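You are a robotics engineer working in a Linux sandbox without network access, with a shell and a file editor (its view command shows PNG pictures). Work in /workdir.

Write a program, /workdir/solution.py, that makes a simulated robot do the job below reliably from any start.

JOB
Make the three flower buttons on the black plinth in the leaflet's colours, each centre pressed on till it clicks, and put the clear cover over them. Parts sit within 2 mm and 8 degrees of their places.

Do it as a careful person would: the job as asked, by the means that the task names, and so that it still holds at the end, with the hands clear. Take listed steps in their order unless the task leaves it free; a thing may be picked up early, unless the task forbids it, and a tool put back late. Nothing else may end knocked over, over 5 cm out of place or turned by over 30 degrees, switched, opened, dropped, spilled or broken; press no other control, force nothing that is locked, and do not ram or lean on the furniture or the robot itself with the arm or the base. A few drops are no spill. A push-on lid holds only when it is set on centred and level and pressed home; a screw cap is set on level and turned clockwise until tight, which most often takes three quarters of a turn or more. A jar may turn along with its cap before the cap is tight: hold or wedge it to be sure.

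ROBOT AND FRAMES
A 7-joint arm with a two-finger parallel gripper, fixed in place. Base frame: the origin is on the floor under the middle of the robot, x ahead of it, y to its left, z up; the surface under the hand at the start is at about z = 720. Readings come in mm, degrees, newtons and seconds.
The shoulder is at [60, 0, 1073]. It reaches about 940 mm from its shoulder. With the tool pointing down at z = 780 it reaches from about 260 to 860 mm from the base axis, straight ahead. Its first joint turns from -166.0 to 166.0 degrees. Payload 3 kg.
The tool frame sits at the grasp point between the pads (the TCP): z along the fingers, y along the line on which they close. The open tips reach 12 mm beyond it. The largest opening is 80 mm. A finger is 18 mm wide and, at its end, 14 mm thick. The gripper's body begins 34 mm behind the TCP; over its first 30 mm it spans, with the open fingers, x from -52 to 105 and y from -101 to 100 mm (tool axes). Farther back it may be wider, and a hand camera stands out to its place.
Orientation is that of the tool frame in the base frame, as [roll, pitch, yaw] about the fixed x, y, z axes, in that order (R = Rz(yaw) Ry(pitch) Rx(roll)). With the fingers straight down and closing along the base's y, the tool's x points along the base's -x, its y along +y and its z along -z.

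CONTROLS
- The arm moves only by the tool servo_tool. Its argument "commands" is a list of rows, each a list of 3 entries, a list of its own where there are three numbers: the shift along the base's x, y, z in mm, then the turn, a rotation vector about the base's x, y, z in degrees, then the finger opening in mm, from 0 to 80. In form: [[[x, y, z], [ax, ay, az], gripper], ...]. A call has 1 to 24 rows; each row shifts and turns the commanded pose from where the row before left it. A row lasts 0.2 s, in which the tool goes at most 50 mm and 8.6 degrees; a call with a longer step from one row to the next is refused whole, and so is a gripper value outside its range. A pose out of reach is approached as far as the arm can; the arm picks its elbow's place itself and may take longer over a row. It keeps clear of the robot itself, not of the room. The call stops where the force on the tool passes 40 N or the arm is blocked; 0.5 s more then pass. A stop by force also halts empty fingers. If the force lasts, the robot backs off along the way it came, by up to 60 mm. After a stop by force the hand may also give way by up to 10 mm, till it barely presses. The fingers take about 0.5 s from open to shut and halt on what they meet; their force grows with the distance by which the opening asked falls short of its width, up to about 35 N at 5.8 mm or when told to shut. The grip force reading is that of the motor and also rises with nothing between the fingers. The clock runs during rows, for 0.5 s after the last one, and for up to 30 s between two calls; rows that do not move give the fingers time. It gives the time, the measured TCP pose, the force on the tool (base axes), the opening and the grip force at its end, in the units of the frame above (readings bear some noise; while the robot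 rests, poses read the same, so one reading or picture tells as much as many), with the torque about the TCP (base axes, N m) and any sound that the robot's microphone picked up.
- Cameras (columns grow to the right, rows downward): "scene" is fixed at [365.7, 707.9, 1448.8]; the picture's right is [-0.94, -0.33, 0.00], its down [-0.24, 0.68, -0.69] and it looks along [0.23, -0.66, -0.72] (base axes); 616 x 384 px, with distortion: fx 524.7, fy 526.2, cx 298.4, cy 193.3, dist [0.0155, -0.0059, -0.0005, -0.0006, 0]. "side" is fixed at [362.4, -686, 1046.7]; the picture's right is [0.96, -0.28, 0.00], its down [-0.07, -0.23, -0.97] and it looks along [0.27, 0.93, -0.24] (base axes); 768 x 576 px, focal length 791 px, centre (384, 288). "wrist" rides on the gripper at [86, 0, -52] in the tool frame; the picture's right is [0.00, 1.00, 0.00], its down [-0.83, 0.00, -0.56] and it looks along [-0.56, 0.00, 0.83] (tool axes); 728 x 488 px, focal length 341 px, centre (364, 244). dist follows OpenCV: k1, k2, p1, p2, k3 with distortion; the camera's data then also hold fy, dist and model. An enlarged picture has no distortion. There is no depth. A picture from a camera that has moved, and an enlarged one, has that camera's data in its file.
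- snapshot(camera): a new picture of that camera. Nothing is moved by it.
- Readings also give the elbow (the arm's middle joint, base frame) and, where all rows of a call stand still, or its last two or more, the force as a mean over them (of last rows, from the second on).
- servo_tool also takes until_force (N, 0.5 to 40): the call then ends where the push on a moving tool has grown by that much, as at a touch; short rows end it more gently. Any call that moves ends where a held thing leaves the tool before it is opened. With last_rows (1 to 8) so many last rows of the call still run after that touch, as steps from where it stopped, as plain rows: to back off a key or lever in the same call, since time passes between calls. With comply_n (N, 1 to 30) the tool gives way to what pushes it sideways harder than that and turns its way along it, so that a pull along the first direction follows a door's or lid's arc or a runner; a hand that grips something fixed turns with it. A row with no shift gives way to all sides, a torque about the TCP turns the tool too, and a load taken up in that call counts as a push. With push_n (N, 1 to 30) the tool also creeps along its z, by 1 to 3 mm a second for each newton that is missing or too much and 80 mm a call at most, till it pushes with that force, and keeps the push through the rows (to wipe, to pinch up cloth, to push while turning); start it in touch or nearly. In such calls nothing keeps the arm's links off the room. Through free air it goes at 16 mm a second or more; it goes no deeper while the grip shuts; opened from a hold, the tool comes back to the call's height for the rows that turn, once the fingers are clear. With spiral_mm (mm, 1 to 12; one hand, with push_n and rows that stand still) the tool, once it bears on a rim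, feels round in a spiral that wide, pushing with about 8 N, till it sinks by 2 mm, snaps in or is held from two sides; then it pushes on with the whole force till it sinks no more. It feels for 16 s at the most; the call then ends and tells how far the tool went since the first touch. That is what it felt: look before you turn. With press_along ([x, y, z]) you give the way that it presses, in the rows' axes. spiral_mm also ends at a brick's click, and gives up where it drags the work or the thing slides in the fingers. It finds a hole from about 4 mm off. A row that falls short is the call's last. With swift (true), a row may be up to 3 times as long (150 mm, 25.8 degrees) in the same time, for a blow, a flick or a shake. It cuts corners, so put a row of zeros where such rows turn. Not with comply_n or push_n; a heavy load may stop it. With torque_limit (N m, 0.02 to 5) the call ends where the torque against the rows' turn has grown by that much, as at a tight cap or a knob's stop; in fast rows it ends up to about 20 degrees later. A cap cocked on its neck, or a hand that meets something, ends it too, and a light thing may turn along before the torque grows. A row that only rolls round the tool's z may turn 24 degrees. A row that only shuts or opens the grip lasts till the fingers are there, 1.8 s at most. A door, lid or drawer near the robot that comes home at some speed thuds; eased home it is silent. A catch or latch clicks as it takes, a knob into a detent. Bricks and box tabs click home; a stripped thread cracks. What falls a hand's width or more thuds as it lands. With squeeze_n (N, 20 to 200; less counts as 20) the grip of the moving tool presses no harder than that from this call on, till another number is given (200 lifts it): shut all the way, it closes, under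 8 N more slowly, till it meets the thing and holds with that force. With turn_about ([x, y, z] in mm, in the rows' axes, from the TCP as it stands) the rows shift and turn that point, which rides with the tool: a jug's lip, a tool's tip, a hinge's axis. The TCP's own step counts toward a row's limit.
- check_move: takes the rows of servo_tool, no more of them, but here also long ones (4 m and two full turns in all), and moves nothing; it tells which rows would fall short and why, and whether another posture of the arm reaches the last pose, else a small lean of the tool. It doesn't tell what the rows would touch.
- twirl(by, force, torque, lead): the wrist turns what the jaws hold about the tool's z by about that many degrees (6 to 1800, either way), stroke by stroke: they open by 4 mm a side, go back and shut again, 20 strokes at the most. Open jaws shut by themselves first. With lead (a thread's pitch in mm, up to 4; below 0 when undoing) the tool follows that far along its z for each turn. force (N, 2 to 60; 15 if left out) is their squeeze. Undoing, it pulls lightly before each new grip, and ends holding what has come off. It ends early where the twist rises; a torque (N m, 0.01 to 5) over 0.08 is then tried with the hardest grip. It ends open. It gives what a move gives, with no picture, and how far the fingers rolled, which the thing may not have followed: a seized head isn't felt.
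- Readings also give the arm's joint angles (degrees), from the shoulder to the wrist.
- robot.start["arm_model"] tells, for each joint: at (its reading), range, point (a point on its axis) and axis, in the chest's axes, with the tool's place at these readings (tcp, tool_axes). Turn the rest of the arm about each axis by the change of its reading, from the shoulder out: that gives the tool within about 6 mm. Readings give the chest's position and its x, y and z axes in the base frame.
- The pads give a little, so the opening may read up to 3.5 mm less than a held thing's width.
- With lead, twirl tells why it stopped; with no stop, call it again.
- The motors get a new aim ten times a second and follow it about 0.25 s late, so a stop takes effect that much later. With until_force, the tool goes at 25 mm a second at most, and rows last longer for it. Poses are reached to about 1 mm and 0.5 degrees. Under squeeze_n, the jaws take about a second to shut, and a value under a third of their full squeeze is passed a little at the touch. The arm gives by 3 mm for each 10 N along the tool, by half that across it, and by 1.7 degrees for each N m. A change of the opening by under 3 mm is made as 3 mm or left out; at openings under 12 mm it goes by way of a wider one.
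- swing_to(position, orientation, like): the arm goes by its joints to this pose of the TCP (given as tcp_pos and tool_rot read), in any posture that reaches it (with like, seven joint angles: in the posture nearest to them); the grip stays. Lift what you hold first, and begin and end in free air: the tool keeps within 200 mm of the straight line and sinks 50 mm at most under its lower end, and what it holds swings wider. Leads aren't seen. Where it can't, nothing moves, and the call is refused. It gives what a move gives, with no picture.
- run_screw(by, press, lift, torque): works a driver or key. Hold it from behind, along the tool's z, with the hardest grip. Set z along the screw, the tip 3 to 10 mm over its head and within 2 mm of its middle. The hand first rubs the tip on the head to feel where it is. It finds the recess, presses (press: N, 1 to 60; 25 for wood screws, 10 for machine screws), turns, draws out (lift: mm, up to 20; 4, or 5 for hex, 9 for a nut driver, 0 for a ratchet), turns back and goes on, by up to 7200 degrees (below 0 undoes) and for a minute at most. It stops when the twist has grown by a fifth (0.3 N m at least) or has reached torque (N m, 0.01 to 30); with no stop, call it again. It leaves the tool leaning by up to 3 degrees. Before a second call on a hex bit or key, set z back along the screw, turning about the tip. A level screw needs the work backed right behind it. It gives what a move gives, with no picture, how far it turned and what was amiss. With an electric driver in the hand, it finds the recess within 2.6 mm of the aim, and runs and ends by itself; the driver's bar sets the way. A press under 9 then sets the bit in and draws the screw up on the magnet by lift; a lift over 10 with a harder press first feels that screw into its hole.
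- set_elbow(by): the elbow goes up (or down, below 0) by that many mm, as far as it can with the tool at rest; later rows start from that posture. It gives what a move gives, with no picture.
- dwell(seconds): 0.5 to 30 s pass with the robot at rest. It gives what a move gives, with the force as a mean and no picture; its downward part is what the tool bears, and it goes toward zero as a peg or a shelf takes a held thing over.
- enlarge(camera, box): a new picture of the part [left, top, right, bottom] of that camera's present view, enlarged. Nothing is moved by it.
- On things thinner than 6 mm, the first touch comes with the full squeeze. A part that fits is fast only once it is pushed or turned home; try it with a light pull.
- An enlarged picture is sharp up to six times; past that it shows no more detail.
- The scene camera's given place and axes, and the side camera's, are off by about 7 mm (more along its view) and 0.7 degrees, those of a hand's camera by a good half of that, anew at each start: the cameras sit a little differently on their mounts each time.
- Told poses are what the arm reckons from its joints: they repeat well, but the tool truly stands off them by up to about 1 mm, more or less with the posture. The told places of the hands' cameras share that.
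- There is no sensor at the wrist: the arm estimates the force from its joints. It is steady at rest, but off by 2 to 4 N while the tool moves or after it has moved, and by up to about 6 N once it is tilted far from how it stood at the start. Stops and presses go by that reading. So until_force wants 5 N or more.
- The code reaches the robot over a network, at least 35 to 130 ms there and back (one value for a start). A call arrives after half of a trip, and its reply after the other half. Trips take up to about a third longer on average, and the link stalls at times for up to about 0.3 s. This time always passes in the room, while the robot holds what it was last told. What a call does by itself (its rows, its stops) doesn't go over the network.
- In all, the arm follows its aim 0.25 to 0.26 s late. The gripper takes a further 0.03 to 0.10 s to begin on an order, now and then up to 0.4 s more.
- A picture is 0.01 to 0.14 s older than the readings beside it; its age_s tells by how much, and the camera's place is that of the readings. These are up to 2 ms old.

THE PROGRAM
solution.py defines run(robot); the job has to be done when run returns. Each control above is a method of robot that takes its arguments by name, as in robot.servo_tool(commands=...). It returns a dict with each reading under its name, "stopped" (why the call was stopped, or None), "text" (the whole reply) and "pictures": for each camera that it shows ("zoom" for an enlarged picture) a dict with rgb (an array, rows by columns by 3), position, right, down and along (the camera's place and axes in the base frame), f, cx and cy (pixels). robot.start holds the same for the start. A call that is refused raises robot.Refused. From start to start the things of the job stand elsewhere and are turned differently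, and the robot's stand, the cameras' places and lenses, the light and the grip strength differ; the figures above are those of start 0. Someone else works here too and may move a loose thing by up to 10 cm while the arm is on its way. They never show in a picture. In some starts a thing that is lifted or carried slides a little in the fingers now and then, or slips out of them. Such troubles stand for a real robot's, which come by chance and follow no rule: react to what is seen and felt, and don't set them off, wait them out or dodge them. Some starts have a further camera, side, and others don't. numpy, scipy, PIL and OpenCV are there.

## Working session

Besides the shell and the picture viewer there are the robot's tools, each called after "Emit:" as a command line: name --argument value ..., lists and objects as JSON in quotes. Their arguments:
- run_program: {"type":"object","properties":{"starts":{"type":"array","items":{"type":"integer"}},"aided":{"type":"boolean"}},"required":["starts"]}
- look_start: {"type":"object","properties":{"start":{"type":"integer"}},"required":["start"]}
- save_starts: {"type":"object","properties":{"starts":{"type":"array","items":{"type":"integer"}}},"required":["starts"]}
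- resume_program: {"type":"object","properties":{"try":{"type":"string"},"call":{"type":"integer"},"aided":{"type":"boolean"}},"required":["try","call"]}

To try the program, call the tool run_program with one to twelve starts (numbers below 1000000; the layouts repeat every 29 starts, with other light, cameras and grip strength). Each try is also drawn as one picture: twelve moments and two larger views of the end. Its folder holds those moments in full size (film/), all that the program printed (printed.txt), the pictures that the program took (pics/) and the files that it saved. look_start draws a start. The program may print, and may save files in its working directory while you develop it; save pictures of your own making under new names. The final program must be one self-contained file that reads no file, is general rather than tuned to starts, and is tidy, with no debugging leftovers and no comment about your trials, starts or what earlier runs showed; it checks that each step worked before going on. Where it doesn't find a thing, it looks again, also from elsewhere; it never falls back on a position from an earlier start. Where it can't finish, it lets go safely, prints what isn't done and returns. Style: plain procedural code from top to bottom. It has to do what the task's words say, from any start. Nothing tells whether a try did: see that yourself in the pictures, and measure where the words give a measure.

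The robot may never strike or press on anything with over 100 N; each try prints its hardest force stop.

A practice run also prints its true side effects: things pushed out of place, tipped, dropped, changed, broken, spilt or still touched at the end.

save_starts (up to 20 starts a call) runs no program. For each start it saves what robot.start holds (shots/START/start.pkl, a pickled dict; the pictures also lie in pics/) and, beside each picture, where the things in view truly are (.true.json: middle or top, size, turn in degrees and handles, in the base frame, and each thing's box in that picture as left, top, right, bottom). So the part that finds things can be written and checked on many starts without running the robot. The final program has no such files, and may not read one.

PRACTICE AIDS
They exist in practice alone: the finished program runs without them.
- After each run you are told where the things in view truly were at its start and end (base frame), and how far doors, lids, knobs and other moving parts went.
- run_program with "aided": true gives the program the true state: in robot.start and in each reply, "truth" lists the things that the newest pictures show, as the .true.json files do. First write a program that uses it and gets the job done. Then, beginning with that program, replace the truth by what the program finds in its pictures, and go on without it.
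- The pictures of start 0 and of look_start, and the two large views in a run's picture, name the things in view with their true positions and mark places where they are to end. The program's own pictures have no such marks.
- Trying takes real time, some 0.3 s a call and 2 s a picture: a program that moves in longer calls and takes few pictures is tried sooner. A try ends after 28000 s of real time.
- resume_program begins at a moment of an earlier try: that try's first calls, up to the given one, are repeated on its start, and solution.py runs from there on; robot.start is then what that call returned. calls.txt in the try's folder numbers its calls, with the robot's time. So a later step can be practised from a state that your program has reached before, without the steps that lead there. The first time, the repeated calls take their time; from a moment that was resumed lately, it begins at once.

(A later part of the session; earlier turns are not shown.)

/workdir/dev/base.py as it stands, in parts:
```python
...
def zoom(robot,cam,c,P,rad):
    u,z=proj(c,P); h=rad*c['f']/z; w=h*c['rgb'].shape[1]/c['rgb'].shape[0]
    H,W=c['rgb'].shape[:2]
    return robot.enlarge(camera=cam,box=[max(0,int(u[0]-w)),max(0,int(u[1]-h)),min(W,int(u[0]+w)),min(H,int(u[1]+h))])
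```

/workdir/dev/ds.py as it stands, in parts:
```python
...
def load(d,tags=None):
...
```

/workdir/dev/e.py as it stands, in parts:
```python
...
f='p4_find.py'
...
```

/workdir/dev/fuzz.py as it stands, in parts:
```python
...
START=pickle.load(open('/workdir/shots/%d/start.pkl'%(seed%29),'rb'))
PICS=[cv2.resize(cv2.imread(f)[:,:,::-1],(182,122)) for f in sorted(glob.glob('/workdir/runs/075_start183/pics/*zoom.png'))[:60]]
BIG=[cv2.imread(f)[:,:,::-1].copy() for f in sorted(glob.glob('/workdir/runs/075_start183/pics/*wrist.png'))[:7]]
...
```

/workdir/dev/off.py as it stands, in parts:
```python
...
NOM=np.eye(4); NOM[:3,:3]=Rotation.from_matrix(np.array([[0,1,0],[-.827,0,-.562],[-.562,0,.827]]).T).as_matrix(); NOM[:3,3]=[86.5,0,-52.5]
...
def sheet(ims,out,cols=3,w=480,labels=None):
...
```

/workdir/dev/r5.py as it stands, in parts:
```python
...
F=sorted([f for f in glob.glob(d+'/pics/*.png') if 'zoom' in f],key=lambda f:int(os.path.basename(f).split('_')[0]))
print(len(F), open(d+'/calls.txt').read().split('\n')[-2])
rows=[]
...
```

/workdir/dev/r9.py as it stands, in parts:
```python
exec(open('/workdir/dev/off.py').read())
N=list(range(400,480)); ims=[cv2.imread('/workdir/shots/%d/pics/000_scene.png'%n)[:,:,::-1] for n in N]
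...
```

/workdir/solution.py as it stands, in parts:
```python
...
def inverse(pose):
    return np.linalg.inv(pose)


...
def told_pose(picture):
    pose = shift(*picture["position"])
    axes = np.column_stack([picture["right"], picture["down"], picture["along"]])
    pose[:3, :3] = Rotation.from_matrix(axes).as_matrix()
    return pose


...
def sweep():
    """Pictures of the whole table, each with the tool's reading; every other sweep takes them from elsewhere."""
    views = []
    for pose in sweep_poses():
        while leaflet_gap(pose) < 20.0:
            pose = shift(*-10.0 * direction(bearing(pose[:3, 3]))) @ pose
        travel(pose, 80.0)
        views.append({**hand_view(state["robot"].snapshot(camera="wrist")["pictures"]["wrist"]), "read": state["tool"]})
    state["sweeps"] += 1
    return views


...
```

Emit:
run_program --starts '[211,212,213,214,215,216,217,218,219,220,221,222]'

```text
start 211: the program ran to its end; ended at 517 s after 388 calls; force stops 0; side effects: none; picture: runs/088_start211/film.png
truly, at the start (base frame, mm): sample plinth middle [723.0, 123.0, 733.0], turned 89.0 degrees; button back middle [649.0, 45.0, 730.0], turned -76.0 degrees; large orange petal ring middle [717.0, 367.0, 742.0], turned -99.0 degrees; small white petal ring middle [780.0, 287.0, 742.0], turned -68.0 degrees; button back middle [633.0, 130.0, 730.0], turned 175.0 degrees; large pink petal ring middle [791.0, 356.0, 742.0], turned -82.0 degrees; small yellow petal ring middle [632.0, 311.0, 742.0], turned -51.0 degrees; button back middle [610.0, -58.0, 730.0], turned -49.0 degrees; large green petal ring middle [643.0, 380.0, 742.0], turned -65.0 degrees; small red petal ring middle [707.0, 299.0, 742.0], turned -34.0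 degrees; clear cover middle [838.0, 137.0, 737.0], turned -109.0 degrees; button centre middle [852.0, 9.0, 725.0], turned 12.0 degrees; button centre middle [918.0, -41.0, 725.0], turned 3.0 degrees; button centre middle [536.0, -109.0, 725.0], turned 136.0 degrees; peg board middle [712.0, 335.0, 733.0], turned -99.0 degrees
truly, at the end (base frame, mm): sample plinth middle [723.0, 123.0, 733.0], turned 89.0 degrees; button back middle [722.0, 123.0, 751.0], turned -75.0 degrees; large orange petal ring middle [723.0, 68.0, 751.0], turned -55.0 degrees; small white petal ring middle [724.0, 68.0, 754.0], turned -20.0 degrees; button back middle [723.0, 178.0, 751.0], turned 174.0 degrees; large pink petal ring middle [723.0, 123.0, 751.0], turned 18.0 degrees; small yellow petal ring middle [723.0, 123.0, 754.0], turned -18.0 degrees; button back middle [723.0, 68.0, 751.0], turned -37.0 degrees; large green petal ring middle [724.0, 179.0, 751.0], turned 16.0 degrees; small red petal ring middle [724.0, 178.0, 754.0], turned -19.0 degrees; clear cover middle [724.0, 124.0, 757.0], turned -91.0 degrees; button centre middle [722.0, 123.0, 761.0], turned -29.0 degrees; button centre middle [723.0, 68.0, 761.0], turned 32.0 degrees; button centre middle [723.0, 178.0, 761.0], turned 166.0 degrees; peg board middle [712.0, 335.0, 733.0], turned -99.0 degrees; parts rail middle [765.0, -45.0, 729.0], turned 0.0 degrees

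start 212: the program ran to its end; ended at 456 s after 356 calls; force stops 0; side effects: none; picture: runs/088_start212/film.png
truly, at the start (base frame, mm): sample plinth middle [510.0, 114.0, 733.0], turned 170.0 degrees; button back middle [595.0, -91.0, 730.0], turned -7.0 degrees; large orange petal ring middle [555.0, 360.0, 742.0], turned -53.0 degrees; small white petal ring middle [657.0, 349.0, 742.0], turned -22.0 degrees; button back middle [760.0, -118.0, 730.0], turned -95.0 degrees; large pink petal ring middle [615.0, 405.0, 742.0], turned -36.0 degrees; small yellow petal ring middle [537.0, 260.0, 742.0], turned -5.0 degrees; button back middle [530.0, -41.0, 730.0], turned -30.0 degrees; large green petal ring middle [495.0, 316.0, 742.0], turned -19.0 degrees; small red petal ring middle [597.0, 305.0, 742.0], turned 12.0 degrees; clear cover middle [777.0, 167.0, 737.0], turned -90.0 degrees; button centre middle [664.0, 52.0, 725.0], turned -150.0 degrees; button centre middle [715.0, 7.0, 725.0], turned 146.0 degrees; button centre middle [806.0, -16.0, 725.0], turned 19.0 degrees
truly, at the end (base frame, mm): sample plinth middle [510.0, 114.0, 733.0], turned 170.0 degrees; button back middle [510.0, 114.0, 751.0], turned 75.0 degrees; large orange petal ring middle [566.0, 104.0, 751.0], turned -46.0 degrees; small white petal ring middle [565.0, 104.0, 754.0], turned -82.0 degrees; button back middle [456.0, 123.0, 751.0], turned -72.0 degrees; large pink petal ring middle [510.0, 113.0, 751.0], turned -47.0 degrees; small yellow petal ring middle [510.0, 113.0, 754.0], turned -11.0 degrees; button back middle [565.0, 105.0, 751.0], turned -10.0 degrees; large green petal ring middle [457.0, 122.0, 751.0], turned -45.0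 degrees; small red petal ring middle [457.0, 123.0, 754.0], turned -9.0 degrees; clear cover middle [510.0, 114.0, 757.0], turned 170.0 degrees; button centre middle [565.0, 105.0, 761.0], turned -149.0 degrees; button centre middle [510.0, 114.0, 761.0], turned 100.0 degrees; button centre middle [456.0, 123.0, 761.0], turned 41.0 degrees; peg board middle [575.0, 333.0, 733.0], turned -53.0 degrees; parts rail middle [665.0, -45.0, 729.0], turned 0.0 degrees

start 213: the program ran to its end; ended at 436 s after 340 calls; force stops 0; side effects: none; picture: runs/088_start213/film.png
truly, at the start (base frame, mm): sample plinth middle [634.0, 115.0, 733.0], turned -96.0 degrees; button back middle [807.0, 0.0, 730.0], turned 0.0 degrees; large orange petal ring middle [575.0, 373.0, 742.0], turned -77.0 degrees; small white petal ring middle [665.0, 323.0, 742.0], turned -46.0 degrees; button back middle [732.0, -82.0, 730.0], turned -83.0 degrees; large pink petal ring middle [648.0, 390.0, 742.0], turned -60.0 degrees; small yellow petal ring middle [519.0, 288.0, 742.0], turned -29.0 degrees; button back middle [511.0, 13.0, 730.0], turned 143.0 degrees; large green petal ring middle [503.0, 356.0, 742.0], turned -43.0 degrees; small red petal ring middle [592.0, 306.0, 742.0], turned -12.0 degrees; clear cover middle [761.0, 152.0, 737.0], turned -77.0 degrees; button centre middle [816.0, -147.0, 725.0], turned 70.0 degrees; button centre middle [549.0, 158.0, 725.0], turned 136.0 degrees; button centre middle [710.0, 13.0, 725.0], turned 129.0 degrees; parts rail middle [665.0, -45.0, 729.0], turned 0.0 degrees; peg board middle [583.0, 341.0, 733.0], turned -77.0 degrees
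truly, at the end (base frame, mm): sample plinth middle [633.0, 115.0, 733.0], turned -96.0 degrees; button back middle [633.0, 115.0, 751.0], turned 9.0 degrees; large orange petal ring middle [638.0, 168.0, 751.0], turned -97.0 degrees; small white petal ring middle [639.0, 169.0, 754.0], turned 12.0 degrees; button back middle [638.0, 169.0, 751.0], turned 21.0 degrees; large pink petal ring middle [634.0, 114.0, 751.0], turned -23.0 degrees; small yellow petal ring middle [633.0, 115.0, 754.0], turned 13.0 degrees; button back middle [627.0, 60.0, 751.0], turned 154.0 degrees; large green petal ring middle [628.0, 59.0, 751.0], turned -24.0 degrees; small red petal ring middle [628.0, 60.0, 754.0], turned 12.0 degrees; clear cover middle [632.0, 114.0, 757.0], turned 84.0 degrees; button centre middle [638.0, 169.0, 761.0], turned 94.0 degrees; button centre middle [627.0, 60.0, 761.0], turned 131.0 degrees; button centre middle [633.0, 115.0, 761.0], turned -178.0 degrees; parts rail middle [665.0, -45.0, 729.0], turned 0.0 degrees; green sieve middle [580.0, -207.0, 734.0], turned -81.0 degrees

start 214: the program ran to its end; ended at 541 s after 402 calls; force stops 0; side effects: none; picture: runs/088_start214/film.png
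truly, at the start (base frame, mm): sample plinth middle [467.0, -66.0, 733.0], turned 90.0 degrees; button back middle [523.0, -206.0, 730.0], turned 104.0 degrees; large orange petal ring middle [607.0, 188.0, 742.0], turned -128.0 degrees; small white petal ring middle [624.0, 87.0, 742.0], turned -97.0 degrees; button back middle [682.0, -170.0, 730.0], turned -17.0 degrees; large pink petal ring middle [666.0, 142.0, 742.0], turned -111.0 degrees; small yellow petal ring middle [505.0, 178.0, 742.0], turned -80.0 degrees; button back middle [647.0, 14.0, 730.0], turned 65.0 degrees; large green petal ring middle [548.0, 234.0, 742.0], turned -94.0 degrees; small red petal ring middle [565.0, 133.0, 742.0], turned -63.0 degrees; clear cover middle [771.0, 7.0, 737.0], turned -93.0 degrees; button centre middle [658.0, -69.0, 725.0], turned 131.0 degrees; button centre middle [779.0, -209.0, 725.0], turned -63.0 degrees; button centre middle [653.0, -23.0, 725.0], turned -97.0 degrees; peg board middle [587.0, 162.0, 733.0], turned -128.0 degrees
truly, at the end (base frame, mm): sample plinth middle [467.0, -66.0, 733.0], turned 90.0 degrees; button back middle [468.0, -121.0, 751.0], turned 117.0 degrees; large orange petal ring middle [466.0, -120.0, 751.0], turned 162.0 degrees; small white petal ring middle [467.0, -120.0, 754.0], turned -162.0 degrees; button back middle [467.0, -11.0, 751.0], turned 84.0 degrees; large pink petal ring middle [466.0, -65.0, 751.0], turned 162.0 degrees; small yellow petal ring middle [465.0, -66.0, 754.0], turned -163.0 degrees; button back middle [467.0, -65.0, 751.0], turned -31.0 degrees; large green petal ring middle [466.0, -10.0, 751.0], turned 161.0 degrees; small red petal ring middle [466.0, -11.0, 754.0], turned -162.0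 degrees; clear cover middle [468.0, -65.0, 757.0], turned 90.0 degrees; button centre middle [467.0, -11.0, 761.0], turned 145.0 degrees; button centre middle [468.0, -121.0, 761.0], turned -74.0 degrees; button centre middle [467.0, -65.0, 761.0], turned -54.0 degrees; peg board middle [587.0, 162.0, 733.0], turned -128.0 degrees; parts rail middle [722.0, -140.0, 729.0], turned -2.0 degrees

start 215: the program ran to its end; ended at 487 s after 362 calls; force stops 0; side effects: none; picture: runs/088_start215/film.png
truly, at the start (base frame, mm): sample plinth middle [652.0, 124.0, 733.0], turned -86.0 degrees; button back middle [527.0, -23.0, 730.0], turned -112.0 degrees; large orange petal ring middle [653.0, 388.0, 742.0], turned -91.0 degrees; small white petal ring middle [728.0, 318.0, 742.0], turned -60.0 degrees; button back middle [798.0, -12.0, 730.0], turned 161.0 degrees; large pink petal ring middle [729.0, 388.0, 742.0], turned -74.0 degrees; small yellow petal ring middle [578.0, 320.0, 742.0], turned -43.0 degrees; button back middle [576.0, 101.0, 730.0], turned 71.0 degrees; large green petal ring middle [579.0, 390.0, 742.0], turned -57.0 degrees; small red petal ring middle [653.0, 319.0, 742.0], turned -26.0 degrees; clear cover middle [765.0, 112.0, 737.0], turned -97.0 degrees; button centre middle [736.0, -99.0, 725.0], turned 137.0 degrees; button centre middle [497.0, 122.0, 725.0], turned -173.0 degrees; button centre middle [506.0, 18.0, 725.0], turned -169.0 degrees; green sieve middle [580.0, -207.0, 734.0], turned -81.0 degrees; orange sieve middle [580.0, -327.0, 734.0], turned -96.0 degrees
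truly, at the end (base frame, mm): sample plinth middle [652.0, 124.0, 733.0], turned -86.0 degrees; button back middle [649.0, 178.0, 751.0], turned -90.0 degrees; large orange petal ring middle [649.0, 177.0, 751.0], turned -86.0 degrees; small white petal ring middle [650.0, 178.0, 754.0], turned -50.0 degrees; button back middle [656.0, 68.0, 751.0], turned 170.0 degrees; large pink petal ring middle [654.0, 124.0, 751.0], turned -14.0 degrees; small yellow petal ring middle [654.0, 125.0, 754.0], turned 22.0 degrees; button back middle [653.0, 124.0, 751.0], turned 76.0 degrees; large green petal ring middle [657.0, 68.0, 751.0], turned -13.0 degrees; small red petal ring middle [657.0, 68.0, 754.0], turned 23.0 degrees; clear cover middle [653.0, 123.0, 757.0], turned -86.0 degrees; button centre middle [656.0, 68.0, 761.0], turned -152.0 degrees; button centre middle [653.0, 124.0, 761.0], turned -179.0 degrees; button centre middle [649.0, 178.0, 761.0], turned -141.0 degrees; parts rail middle [665.0, -45.0, 729.0], turned 0.0 degrees; green sieve middle [580.0, -207.0, 734.0], turned -81.0 degrees

start 216: the program ran to its end; ended at 487 s after 351 calls; force stops 0; side effects: none; picture: runs/088_start216/film.png
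truly, at the start (base frame, mm): sample plinth middle [723.0, 70.0, 733.0], turned -88.0 degrees; button back middle [894.0, -100.0, 730.0], turned -88.0 degrees; large orange petal ring middle [741.0, 333.0, 742.0], turned -89.0 degrees; small white petal ring middle [817.0, 265.0, 742.0], turned -58.0 degrees; button back middle [642.0, 202.0, 730.0], turned 130.0 degrees; large pink petal ring middle [816.0, 335.0, 742.0], turned -72.0 degrees; small yellow petal ring middle [668.0, 263.0, 742.0], turned -41.0 degrees; button back middle [767.0, -167.0, 730.0], turned -138.0 degrees; large green petal ring middle [667.0, 333.0, 742.0], turned -55.0 degrees; small red petal ring middle [743.0, 264.0, 742.0], turned -24.0 degrees; clear cover middle [853.0, 96.0, 737.0], turned -73.0 degrees; button centre middle [852.0, -40.0, 725.0], turned -73.0 degrees; button centre middle [600.0, -153.0, 725.0], turned 48.0 degrees; button centre middle [614.0, -14.0, 725.0], turned -135.0 degrees
truly, at the end (base frame, mm): sample plinth middle [723.0, 70.0, 733.0], turned -88.0 degrees; button back middle [725.0, 15.0, 751.0], turned -49.0 degrees; large orange petal ring middle [721.0, 123.0, 751.0], turned -88.0 degrees; small white petal ring middle [721.0, 125.0, 754.0], turned 20.0 degrees; button back middle [723.0, 69.0, 751.0], turned 113.0 degrees; large pink petal ring middle [724.0, 69.0, 751.0], turned -17.0 degrees; small yellow petal ring middle [723.0, 70.0, 754.0], turned 19.0 degrees; button back middle [721.0, 124.0, 751.0], turned -111.0 degrees; large green petal ring middle [724.0, 14.0, 751.0], turned -160.0 degrees; small red petal ring middle [724.0, 14.0, 754.0], turned -124.0 degrees; clear cover middle [722.0, 69.0, 757.0], turned 92.0 degrees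; button centre middle [725.0, 15.0, 761.0], turned -112.0 degrees; button centre middle [721.0, 124.0, 761.0], turned 71.0 degrees; button centre middle [723.0, 69.0, 761.0], turned -132.0 degrees; parts rail middle [765.0, -95.0, 729.0], turned 0.0 degrees; green sieve middle [680.0, -257.0, 734.0], turned -81.0 degrees

start 217: the program ran to its end; ended at 459 s after 352 calls; force stops 0; side effects: none; picture: runs/088_start217/film.png
truly, at the start (base frame, mm): sample plinth middle [548.0, 114.0, 733.0], turned 3.0 degrees; button back middle [658.0, -53.0, 730.0], turned 89.0 degrees; large orange petal ring middle [706.0, 363.0, 742.0], turned -128.0 degrees; small white petal ring middle [722.0, 262.0, 742.0], turned -97.0 degrees; button back middle [581.0, 16.0, 730.0], turned 133.0 degrees; large pink petal ring middle [765.0, 317.0, 742.0], turned -111.0 degrees; small yellow petal ring middle [605.0, 354.0, 742.0], turned -80.0 degrees; button back middle [729.0, 53.0, 730.0], turned -14.0 degrees; large green petal ring middle [648.0, 409.0, 742.0], turned -94.0 degrees; small red petal ring middle [664.0, 308.0, 742.0], turned -63.0 degrees; clear cover middle [852.0, 107.0, 737.0], turned -90.0 degrees; button centre middle [697.0, -76.0, 725.0], turned 164.0 degrees; button centre middle [739.0, 165.0, 725.0], turned -179.0 degrees; button centre middle [796.0, 90.0, 725.0], turned 145.0 degrees; orange sieve middle [630.0, -277.0, 734.0], turned -96.0 degrees; green sieve middle [630.0, -157.0, 734.0], turned -81.0 degrees
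truly, at the end (base frame, mm): sample plinth middle [548.0, 114.0, 733.0], turned 3.0 degrees; button back middle [548.0, 113.0, 751.0], turned 112.0 degrees; large orange petal ring middle [492.0, 110.0, 751.0], turned -142.0 degrees; small white petal ring middle [492.0, 111.0, 754.0], turned -106.0 degrees; button back middle [492.0, 111.0, 751.0], turned 139.0 degrees; large pink petal ring middle [547.0, 112.0, 751.0], turned -140.0 degrees; small yellow petal ring middle [547.0, 112.0, 754.0], turned -105.0 degrees; button back middle [602.0, 116.0, 751.0], turned -59.0 degrees; large green petal ring middle [601.0, 115.0, 751.0], turned -140.0 degrees; small red petal ring middle [602.0, 115.0, 754.0], turned -104.0 degrees; clear cover middle [547.0, 113.0, 757.0], turned -178.0 degrees; button centre middle [602.0, 116.0, 761.0], turned -174.0 degrees; button centre middle [548.0, 113.0, 761.0], turned 174.0 degrees; button centre middle [492.0, 111.0, 761.0], turned 156.0 degrees; parts rail middle [707.0, 4.0, 729.0], turned 1.0 degrees; green sieve middle [630.0, -157.0, 734.0], turned -81.0 degrees

start 218: the program ran to its end; ended at 466 s after 374 calls; force stops 0; side effects: none; picture: runs/088_start218/film.png
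truly, at the start (base frame, mm): sample plinth middle [709.0, -8.0, 733.0], turned -93.0 degrees; button back middle [840.0, 18.0, 730.0], turned -171.0 degrees; large orange petal ring middle [734.0, 237.0, 742.0], turned -83.0 degrees; small white petal ring middle [818.0, 177.0, 742.0], turned -52.0 degrees; button back middle [809.0, -193.0, 730.0], turned -170.0 degrees; large pink petal ring middle [809.0, 246.0, 742.0], turned -66.0 degrees; small yellow petal ring middle [669.0, 159.0, 742.0], turned -35.0 degrees; button back middle [856.0, -102.0, 730.0], turned 114.0 degrees; large green petal ring middle [661.0, 228.0, 742.0], turned -49.0 degrees; small red petal ring middle [744.0, 169.0, 742.0], turned -18.0 degrees; clear cover middle [540.0, -29.0, 737.0], turned -77.0 degrees; button centre middle [466.0, -102.0, 725.0], turned -65.0 degrees; button centre middle [628.0, -194.0, 725.0], turned -65.0 degrees; button centre middle [549.0, -181.0, 725.0], turned -46.0 degrees; green sieve middle [630.0, -307.0, 734.0], turned -81.0 degrees; orange sieve middle [630.0, -427.0, 734.0], turned -96.0 degrees
truly, at the end (base frame, mm): sample plinth middle [709.0, -8.0, 733.0], turned -93.0 degrees; button back middle [706.0, -63.0, 751.0], turned -173.0 degrees; large orange petal ring middle [713.0, 47.0, 751.0], turned -21.0 degrees; small white petal ring middle [712.0, 48.0, 754.0], turned 15.0 degrees; button back middle [709.0, -7.0, 751.0], turned -137.0 degrees; large pink petal ring middle [710.0, -8.0, 751.0], turned -20.0 degrees; small yellow petal ring middle [711.0, -7.0, 754.0], turned 15.0 degrees; button back middle [712.0, 47.0, 751.0], turned 125.0 degrees; large green petal ring middle [706.0, -62.0, 751.0], turned 52.0 degrees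; small red petal ring middle [706.0, -63.0, 754.0], turned 16.0 degrees; clear cover middle [709.0, -8.0, 757.0], turned 87.0 degrees; button centre middle [712.0, 47.0, 761.0], turned -54.0 degrees; button centre middle [706.0, -63.0, 761.0], turned -96.0 degrees; button centre middle [709.0, -7.0, 761.0], turned -25.0 degrees; parts rail middle [715.0, -145.0, 729.0], turned 0.0 degrees; green sieve middle [630.0, -307.0, 734.0], turned -81.0 degrees

start 219: the program ran to its end; ended at 443 s after 345 calls; force stops 0; side effects: none; picture: runs/088_start219/film.png
truly, at the start (base frame, mm): sample plinth middle [676.0, 74.0, 733.0], turned -95.0 degrees; button back middle [825.0, -225.0, 730.0], turned -102.0 degrees; large orange petal ring middle [706.0, 314.0, 742.0], turned -102.0 degrees; small white petal ring middle [765.0, 230.0, 742.0], turned -71.0 degrees; button back middle [648.0, -136.0, 730.0], turned -114.0 degrees; large pink petal ring middle [780.0, 298.0, 742.0], turned -85.0 degrees; small yellow petal ring middle [619.0, 262.0, 742.0], turned -54.0 degrees; button back middle [596.0, 12.0, 730.0], turned 173.0 degrees; large green petal ring middle [634.0, 330.0, 742.0], turned -68.0 degrees; small red petal ring middle [692.0, 246.0, 742.0], turned -37.0 degrees; clear cover middle [798.0, 90.0, 737.0], turned -108.0 degrees; button centre middle [810.0, -153.0, 725.0], turned -136.0 degrees; button centre middle [845.0, -73.0, 725.0], turned -50.0 degrees; button centre middle [650.0, -179.0, 725.0], turned -102.0 degrees; green sieve middle [630.0, -257.0, 734.0], turned -81.0 degrees; parts rail middle [715.0, -95.0, 729.0], turned 0.0 degrees
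truly, at the end (base frame, mm): sample plinth middle [676.0, 74.0, 733.0], turned -95.0 degrees; button back middle [670.0, 19.0, 751.0], turned -81.0 degrees; large orange petal ring middle [680.0, 128.0, 751.0], turned -95.0 degrees; small white petal ring middle [681.0, 129.0, 754.0], turned 13.0 degrees; button back middle [680.0, 129.0, 751.0], turned -12.0 degrees; large pink petal ring middle [677.0, 74.0, 751.0], turned -23.0 degrees; small yellow petal ring middle [677.0, 75.0, 754.0], turned 13.0 degrees; button back middle [676.0, 74.0, 751.0], turned 179.0 degrees; large green petal ring middle [671.0, 18.0, 751.0], turned -23.0 degrees; small red petal ring middle [671.0, 19.0, 754.0], turned 13.0 degrees; clear cover middle [675.0, 73.0, 757.0], turned -95.0 degrees; button centre middle [676.0, 74.0, 761.0], turned -107.0 degrees; button centre middle [680.0, 129.0, 761.0], turned -36.0 degrees; button centre middle [670.0, 19.0, 761.0], turned -35.0 degrees; parts rail middle [715.0, -95.0, 729.0], turned 0.0 degrees; green sieve middle [630.0, -257.0, 734.0], turned -81.0 degrees

start 220: the program ran to its end; ended at 440 s after 337 calls; force stops 0; side effects: none; picture: runs/088_start220/film.png
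truly, at the start (base frame, mm): sample plinth middle [580.0, 144.0, 733.0], turned 44.0 degrees; button back middle [635.0, -38.0, 730.0], turned -121.0 degrees; large orange petal ring middle [585.0, 395.0, 742.0], turned -106.0 degrees; small white petal ring middle [638.0, 308.0, 742.0], turned -75.0 degrees; button back middle [797.0, -108.0, 730.0], turned -18.0 degrees; large pink petal ring middle [657.0, 375.0, 742.0], turned -89.0 degrees; small yellow petal ring middle [494.0, 349.0, 742.0], turned -58.0 degrees; button back middle [782.0, 32.0, 730.0], turned 141.0 degrees; large green petal ring middle [513.0, 416.0, 742.0], turned -72.0 degrees; small red petal ring middle [566.0, 329.0, 742.0], turned -41.0 degrees; clear cover middle [746.0, 232.0, 737.0], turned -91.0 degrees; button centre middle [709.0, -39.0, 725.0], turned -39.0 degrees; button centre middle [408.0, 62.0, 725.0], turned -53.0 degrees; button centre middle [537.0, -60.0, 725.0], turned 174.0 degrees; green sieve middle [580.0, -157.0, 734.0], turned -81.0 degrees; parts rail middle [665.0, 5.0, 729.0], turned 0.0 degrees
truly, at the end (base frame, mm): sample plinth middle [580.0, 144.0, 733.0], turned 44.0 degrees; button back middle [540.0, 106.0, 751.0], turned 177.0 degrees; large orange petal ring middle [540.0, 104.0, 751.0], turned -100.0 degrees; small white petal ring middle [540.0, 106.0, 754.0], turned -64.0 degrees; button back middle [619.0, 182.0, 751.0], turned 9.0 degrees; large pink petal ring middle [578.0, 142.0, 751.0], turned -100.0 degrees; small yellow petal ring middle [579.0, 143.0, 754.0], turned -64.0 degrees; button back middle [579.0, 144.0, 751.0], turned 157.0 degrees; large green petal ring middle [618.0, 180.0, 751.0], turned -100.0 degrees; small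 red petal ring middle [619.0, 181.0, 754.0], turned -64.0 degrees; clear cover middle [580.0, 144.0, 757.0], turned -136.0 degrees; button centre middle [619.0, 182.0, 761.0], turned 63.0 degrees; button centre middle [579.0, 144.0, 761.0], turned -52.0 degrees; button centre middle [540.0, 106.0, 761.0], turned -171.0 degrees; parts rail middle [665.0, 5.0, 729.0], turned 0.0 degrees; peg board middle [575.0, 364.0, 733.0], turned -106.0 degrees

start 221: the program ran to its end; ended at 460 s after 357 calls; force stops 0; side effects: none; picture: runs/088_start221/film.png
truly, at the start (base frame, mm): sample plinth middle [624.0, 68.0, 733.0], turned -177.0 degrees; button back middle [901.0, -160.0, 730.0], turned 118.0 degrees; large orange petal ring middle [725.0, 225.0, 742.0], turned -89.0 degrees; small white petal ring middle [802.0, 157.0, 742.0], turned -58.0 degrees; button back middle [909.0, -108.0, 730.0], turned 62.0 degrees; large pink petal ring middle [801.0, 226.0, 742.0], turned -72.0 degrees; small yellow petal ring middle [652.0, 155.0, 742.0], turned -41.0 degrees; button back middle [775.0, 67.0, 730.0], turned -34.0 degrees; large green petal ring middle [651.0, 224.0, 742.0], turned -55.0 degrees; small red petal ring middle [727.0, 156.0, 742.0], turned -24.0 degrees; clear cover middle [870.0, 24.0, 737.0], turned -90.0 degrees; button centre middle [749.0, -89.0, 725.0], turned 22.0 degrees; button centre middle [800.0, -61.0, 725.0], turned 81.0 degrees; button centre middle [736.0, -18.0, 725.0], turned -115.0 degrees; peg board middle [726.0, 192.0, 733.0], turned -89.0 degrees; parts rail middle [765.0, -145.0, 729.0], turned 0.0 degrees
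truly, at the end (base frame, mm): sample plinth middle [624.0, 68.0, 733.0], turned -177.0 degrees; button back middle [624.0, 68.0, 751.0], turned 161.0 degrees; large orange petal ring middle [679.0, 69.0, 751.0], turned -105.0 degrees; small white petal ring middle [680.0, 69.0, 754.0], turned -69.0 degrees; button back middle [568.0, 65.0, 751.0], turned 78.0 degrees; large pink petal ring middle [624.0, 68.0, 751.0], turned -105.0 degrees; small yellow petal ring middle [625.0, 67.0, 754.0], turned -69.0 degrees; button back middle [679.0, 70.0, 751.0], turned -39.0 degrees; large green petal ring middle [567.0, 64.0, 751.0], turned -105.0 degrees; small red petal ring middle [568.0, 64.0, 754.0], turned -70.0 degrees; clear cover middle [624.0, 68.0, 757.0], turned -177.0 degrees; button centre middle [568.0, 65.0, 761.0], turned 83.0 degrees; button centre middle [679.0, 70.0, 761.0], turned 88.0 degrees; button centre middle [624.0, 68.0, 761.0], turned -105.0 degrees; peg board middle [726.0, 192.0, 733.0], turned -89.0 degrees; parts rail middle [765.0, -145.0, 729.0], turned 0.0 degrees

start 222: the program ran to its end; ended at 509 s after 387 calls; force stops 0; side effects: none; picture: runs/088_start222/film.png
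truly, at the start (base frame, mm): sample plinth middle [524.0, 186.0, 733.0], turned 177.0 degrees; button back middle [513.0, 34.0, 730.0], turned 47.0 degrees; large orange petal ring middle [595.0, 470.0, 742.0], turned -111.0 degrees; small white petal ring middle [641.0, 378.0, 742.0], turned -80.0 degrees; button back middle [554.0, 99.0, 730.0], turned -156.0 degrees; large pink petal ring middle [665.0, 444.0, 742.0], turned -94.0 degrees; small yellow petal ring middle [501.0, 431.0, 742.0], turned -63.0 degrees; button back middle [511.0, 270.0, 730.0], turned 58.0 degrees; large green petal ring middle [525.0, 496.0, 742.0], turned -77.0 degrees; small red petal ring middle [571.0, 405.0, 742.0], turned -46.0 degrees; clear cover middle [770.0, 210.0, 737.0], turned -92.0 degrees; button centre middle [807.0, 19.0, 725.0], turned 147.0 degrees; button centre middle [672.0, 149.0, 725.0], turned 79.0 degrees; button centre middle [705.0, -10.0, 725.0], turned 165.0 degrees; green sieve middle [580.0, -107.0, 734.0], turned -81.0 degrees; parts rail middle [665.0, 55.0, 729.0], turned 0.0 degrees
truly, at the end (base frame, mm): sample plinth middle [524.0, 186.0, 733.0], turned 177.0 degrees; button back middle [525.0, 186.0, 751.0], turned 57.0 degrees; large orange petal ring middle [579.0, 182.0, 751.0], turned -111.0 degrees; small white petal ring middle [579.0, 183.0, 754.0], turned -147.0 degrees; button back middle [470.0, 189.0, 751.0], turned -142.0 degrees; large pink petal ring middle [524.0, 185.0, 751.0], turned -111.0 degrees; small yellow petal ring middle [525.0, 186.0, 754.0], turned -74.0 degrees; button back middle [580.0, 184.0, 751.0], turned 43.0 degrees; large green petal ring middle [469.0, 188.0, 751.0], turned -111.0 degrees; small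 red petal ring middle [470.0, 188.0, 754.0], turned -75.0 degrees; clear cover middle [524.0, 186.0, 757.0], turned 178.0 degrees; button centre middle [525.0, 186.0, 761.0], turned 164.0 degrees; button centre middle [580.0, 184.0, 761.0], turned 86.0 degrees; button centre middle [470.0, 189.0, 761.0], turned -180.0 degrees; parts rail middle [665.0, 55.0, 729.0], turned 0.0 degrees; peg board middle [583.0, 439.0, 733.0], turned -111.0 degrees
```

```bash
cd /workdir; cmp solution.py runs/088_start222/solution.py && echo same; cd dev; cat > r10.py <<'E'
exec(open('/workdir/dev/off.py').read())
for d in sorted(glob.glob('/workdir/runs/088_*')):
    C=[l.split() for l in open(d+'/calls.txt')]
    snaps=[int(c[0]) for c in C if c[3]=='snapshot']
    F=sorted([f for f in glob.glob(d+'/pics/*zoom.png')],key=lambda f:int(os.path.basename(f).split('_')[0]))
    P=[(int(os.path.basename(f).split('_')[0]),(told_pose(json.load(open(f[:-4]+'.json')))@inverse(NOM))[:3,3]) for f in F]
    high=[n for n,p in P if p[2]>905]
    print(os.path.basename(d),'printed',repr(open(d+'/printed.txt').read()[:80]),'later sweeps',[s for s in snaps if s>16][:1],'wide searches',high,'zooms',len(F))
E
python3 r10.py
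```

```text
same
088_start211 printed '' later sweeps [320] wide searches [] zooms 106
088_start212 printed '' later sweeps [] wide searches [] zooms 102
088_start213 printed '' later sweeps [] wide searches [] zooms 100
088_start214 printed '' later sweeps [341] wide searches [] zooms 109
088_start215 printed '' later sweeps [] wide searches [179, 182, 184] zooms 108
088_start216 printed '' later sweeps [] wide searches [] zooms 102
088_start217 printed '' later sweeps [] wide searches [] zooms 102
088_start218 printed '' later sweeps [] wide searches [] zooms 100
088_start219 printed '' later sweeps [] wide searches [] zooms 100
088_start220 printed '' later sweeps [] wide searches [] zooms 100
088_start221 printed '' later sweeps [] wide searches [] zooms 102
088_start222 printed '' later sweeps [26] wide searches [] zooms 105
```

View /workdir/runs/088_start214/film.png

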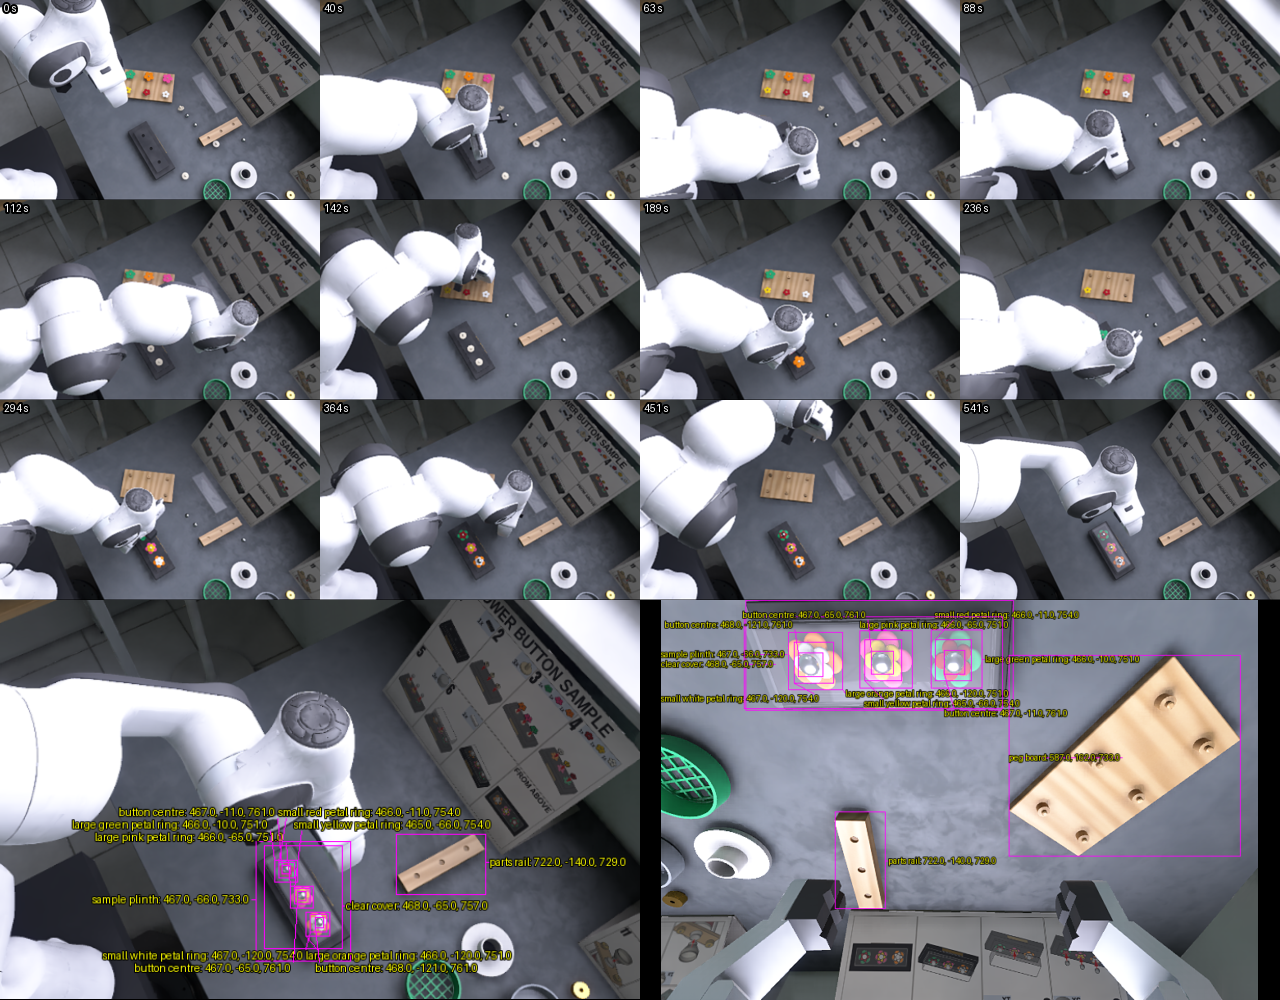

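```bash
cd /workdir/dev; cat > r11.py <<'E'
exec(open('/workdir/dev/off.py').read())
d='/workdir/runs/088_start215'
F=sorted([f for f in glob.glob(d+'/pics/*zoom.png')],key=lambda f:int(os.path.basename(f).split('_')[0]))
F=[f for f in F if 160<=int(os.path.basename(f).split('_')[0])<=200][:15]
sheet([cv2.imread(f)[:,:,::-1].copy() for f in F],'m.png',5,280,[os.path.basename(f) for f in F])
E
python3 r11.py; grep -h -A8 '"parts rail"' /workdir/shots/14/pics/000_scene.true.json | tr -d ' \n' | cut -c1-120
```

```text
{"time_s":0.0,"things":[{"name":"sampleplinth","centre":[548.0,114.0,733.0],"size":[200.0,80.0,27.0],"yaw":3.0,"tilt":0,
```

View /workdir/dev/m.png

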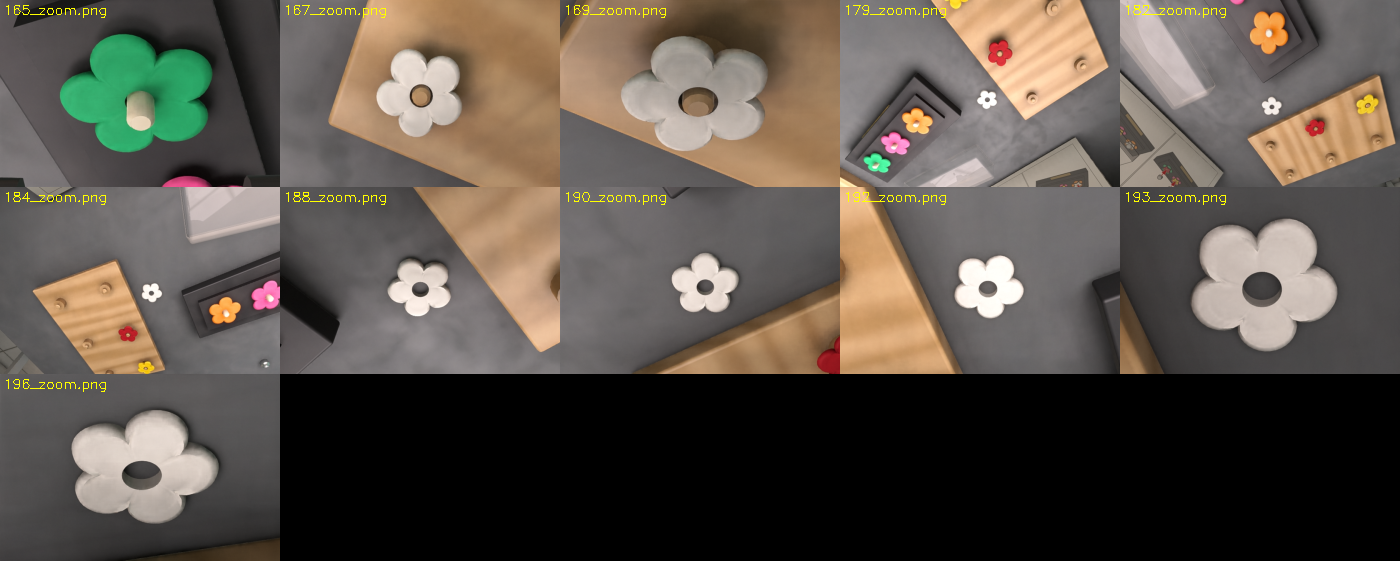

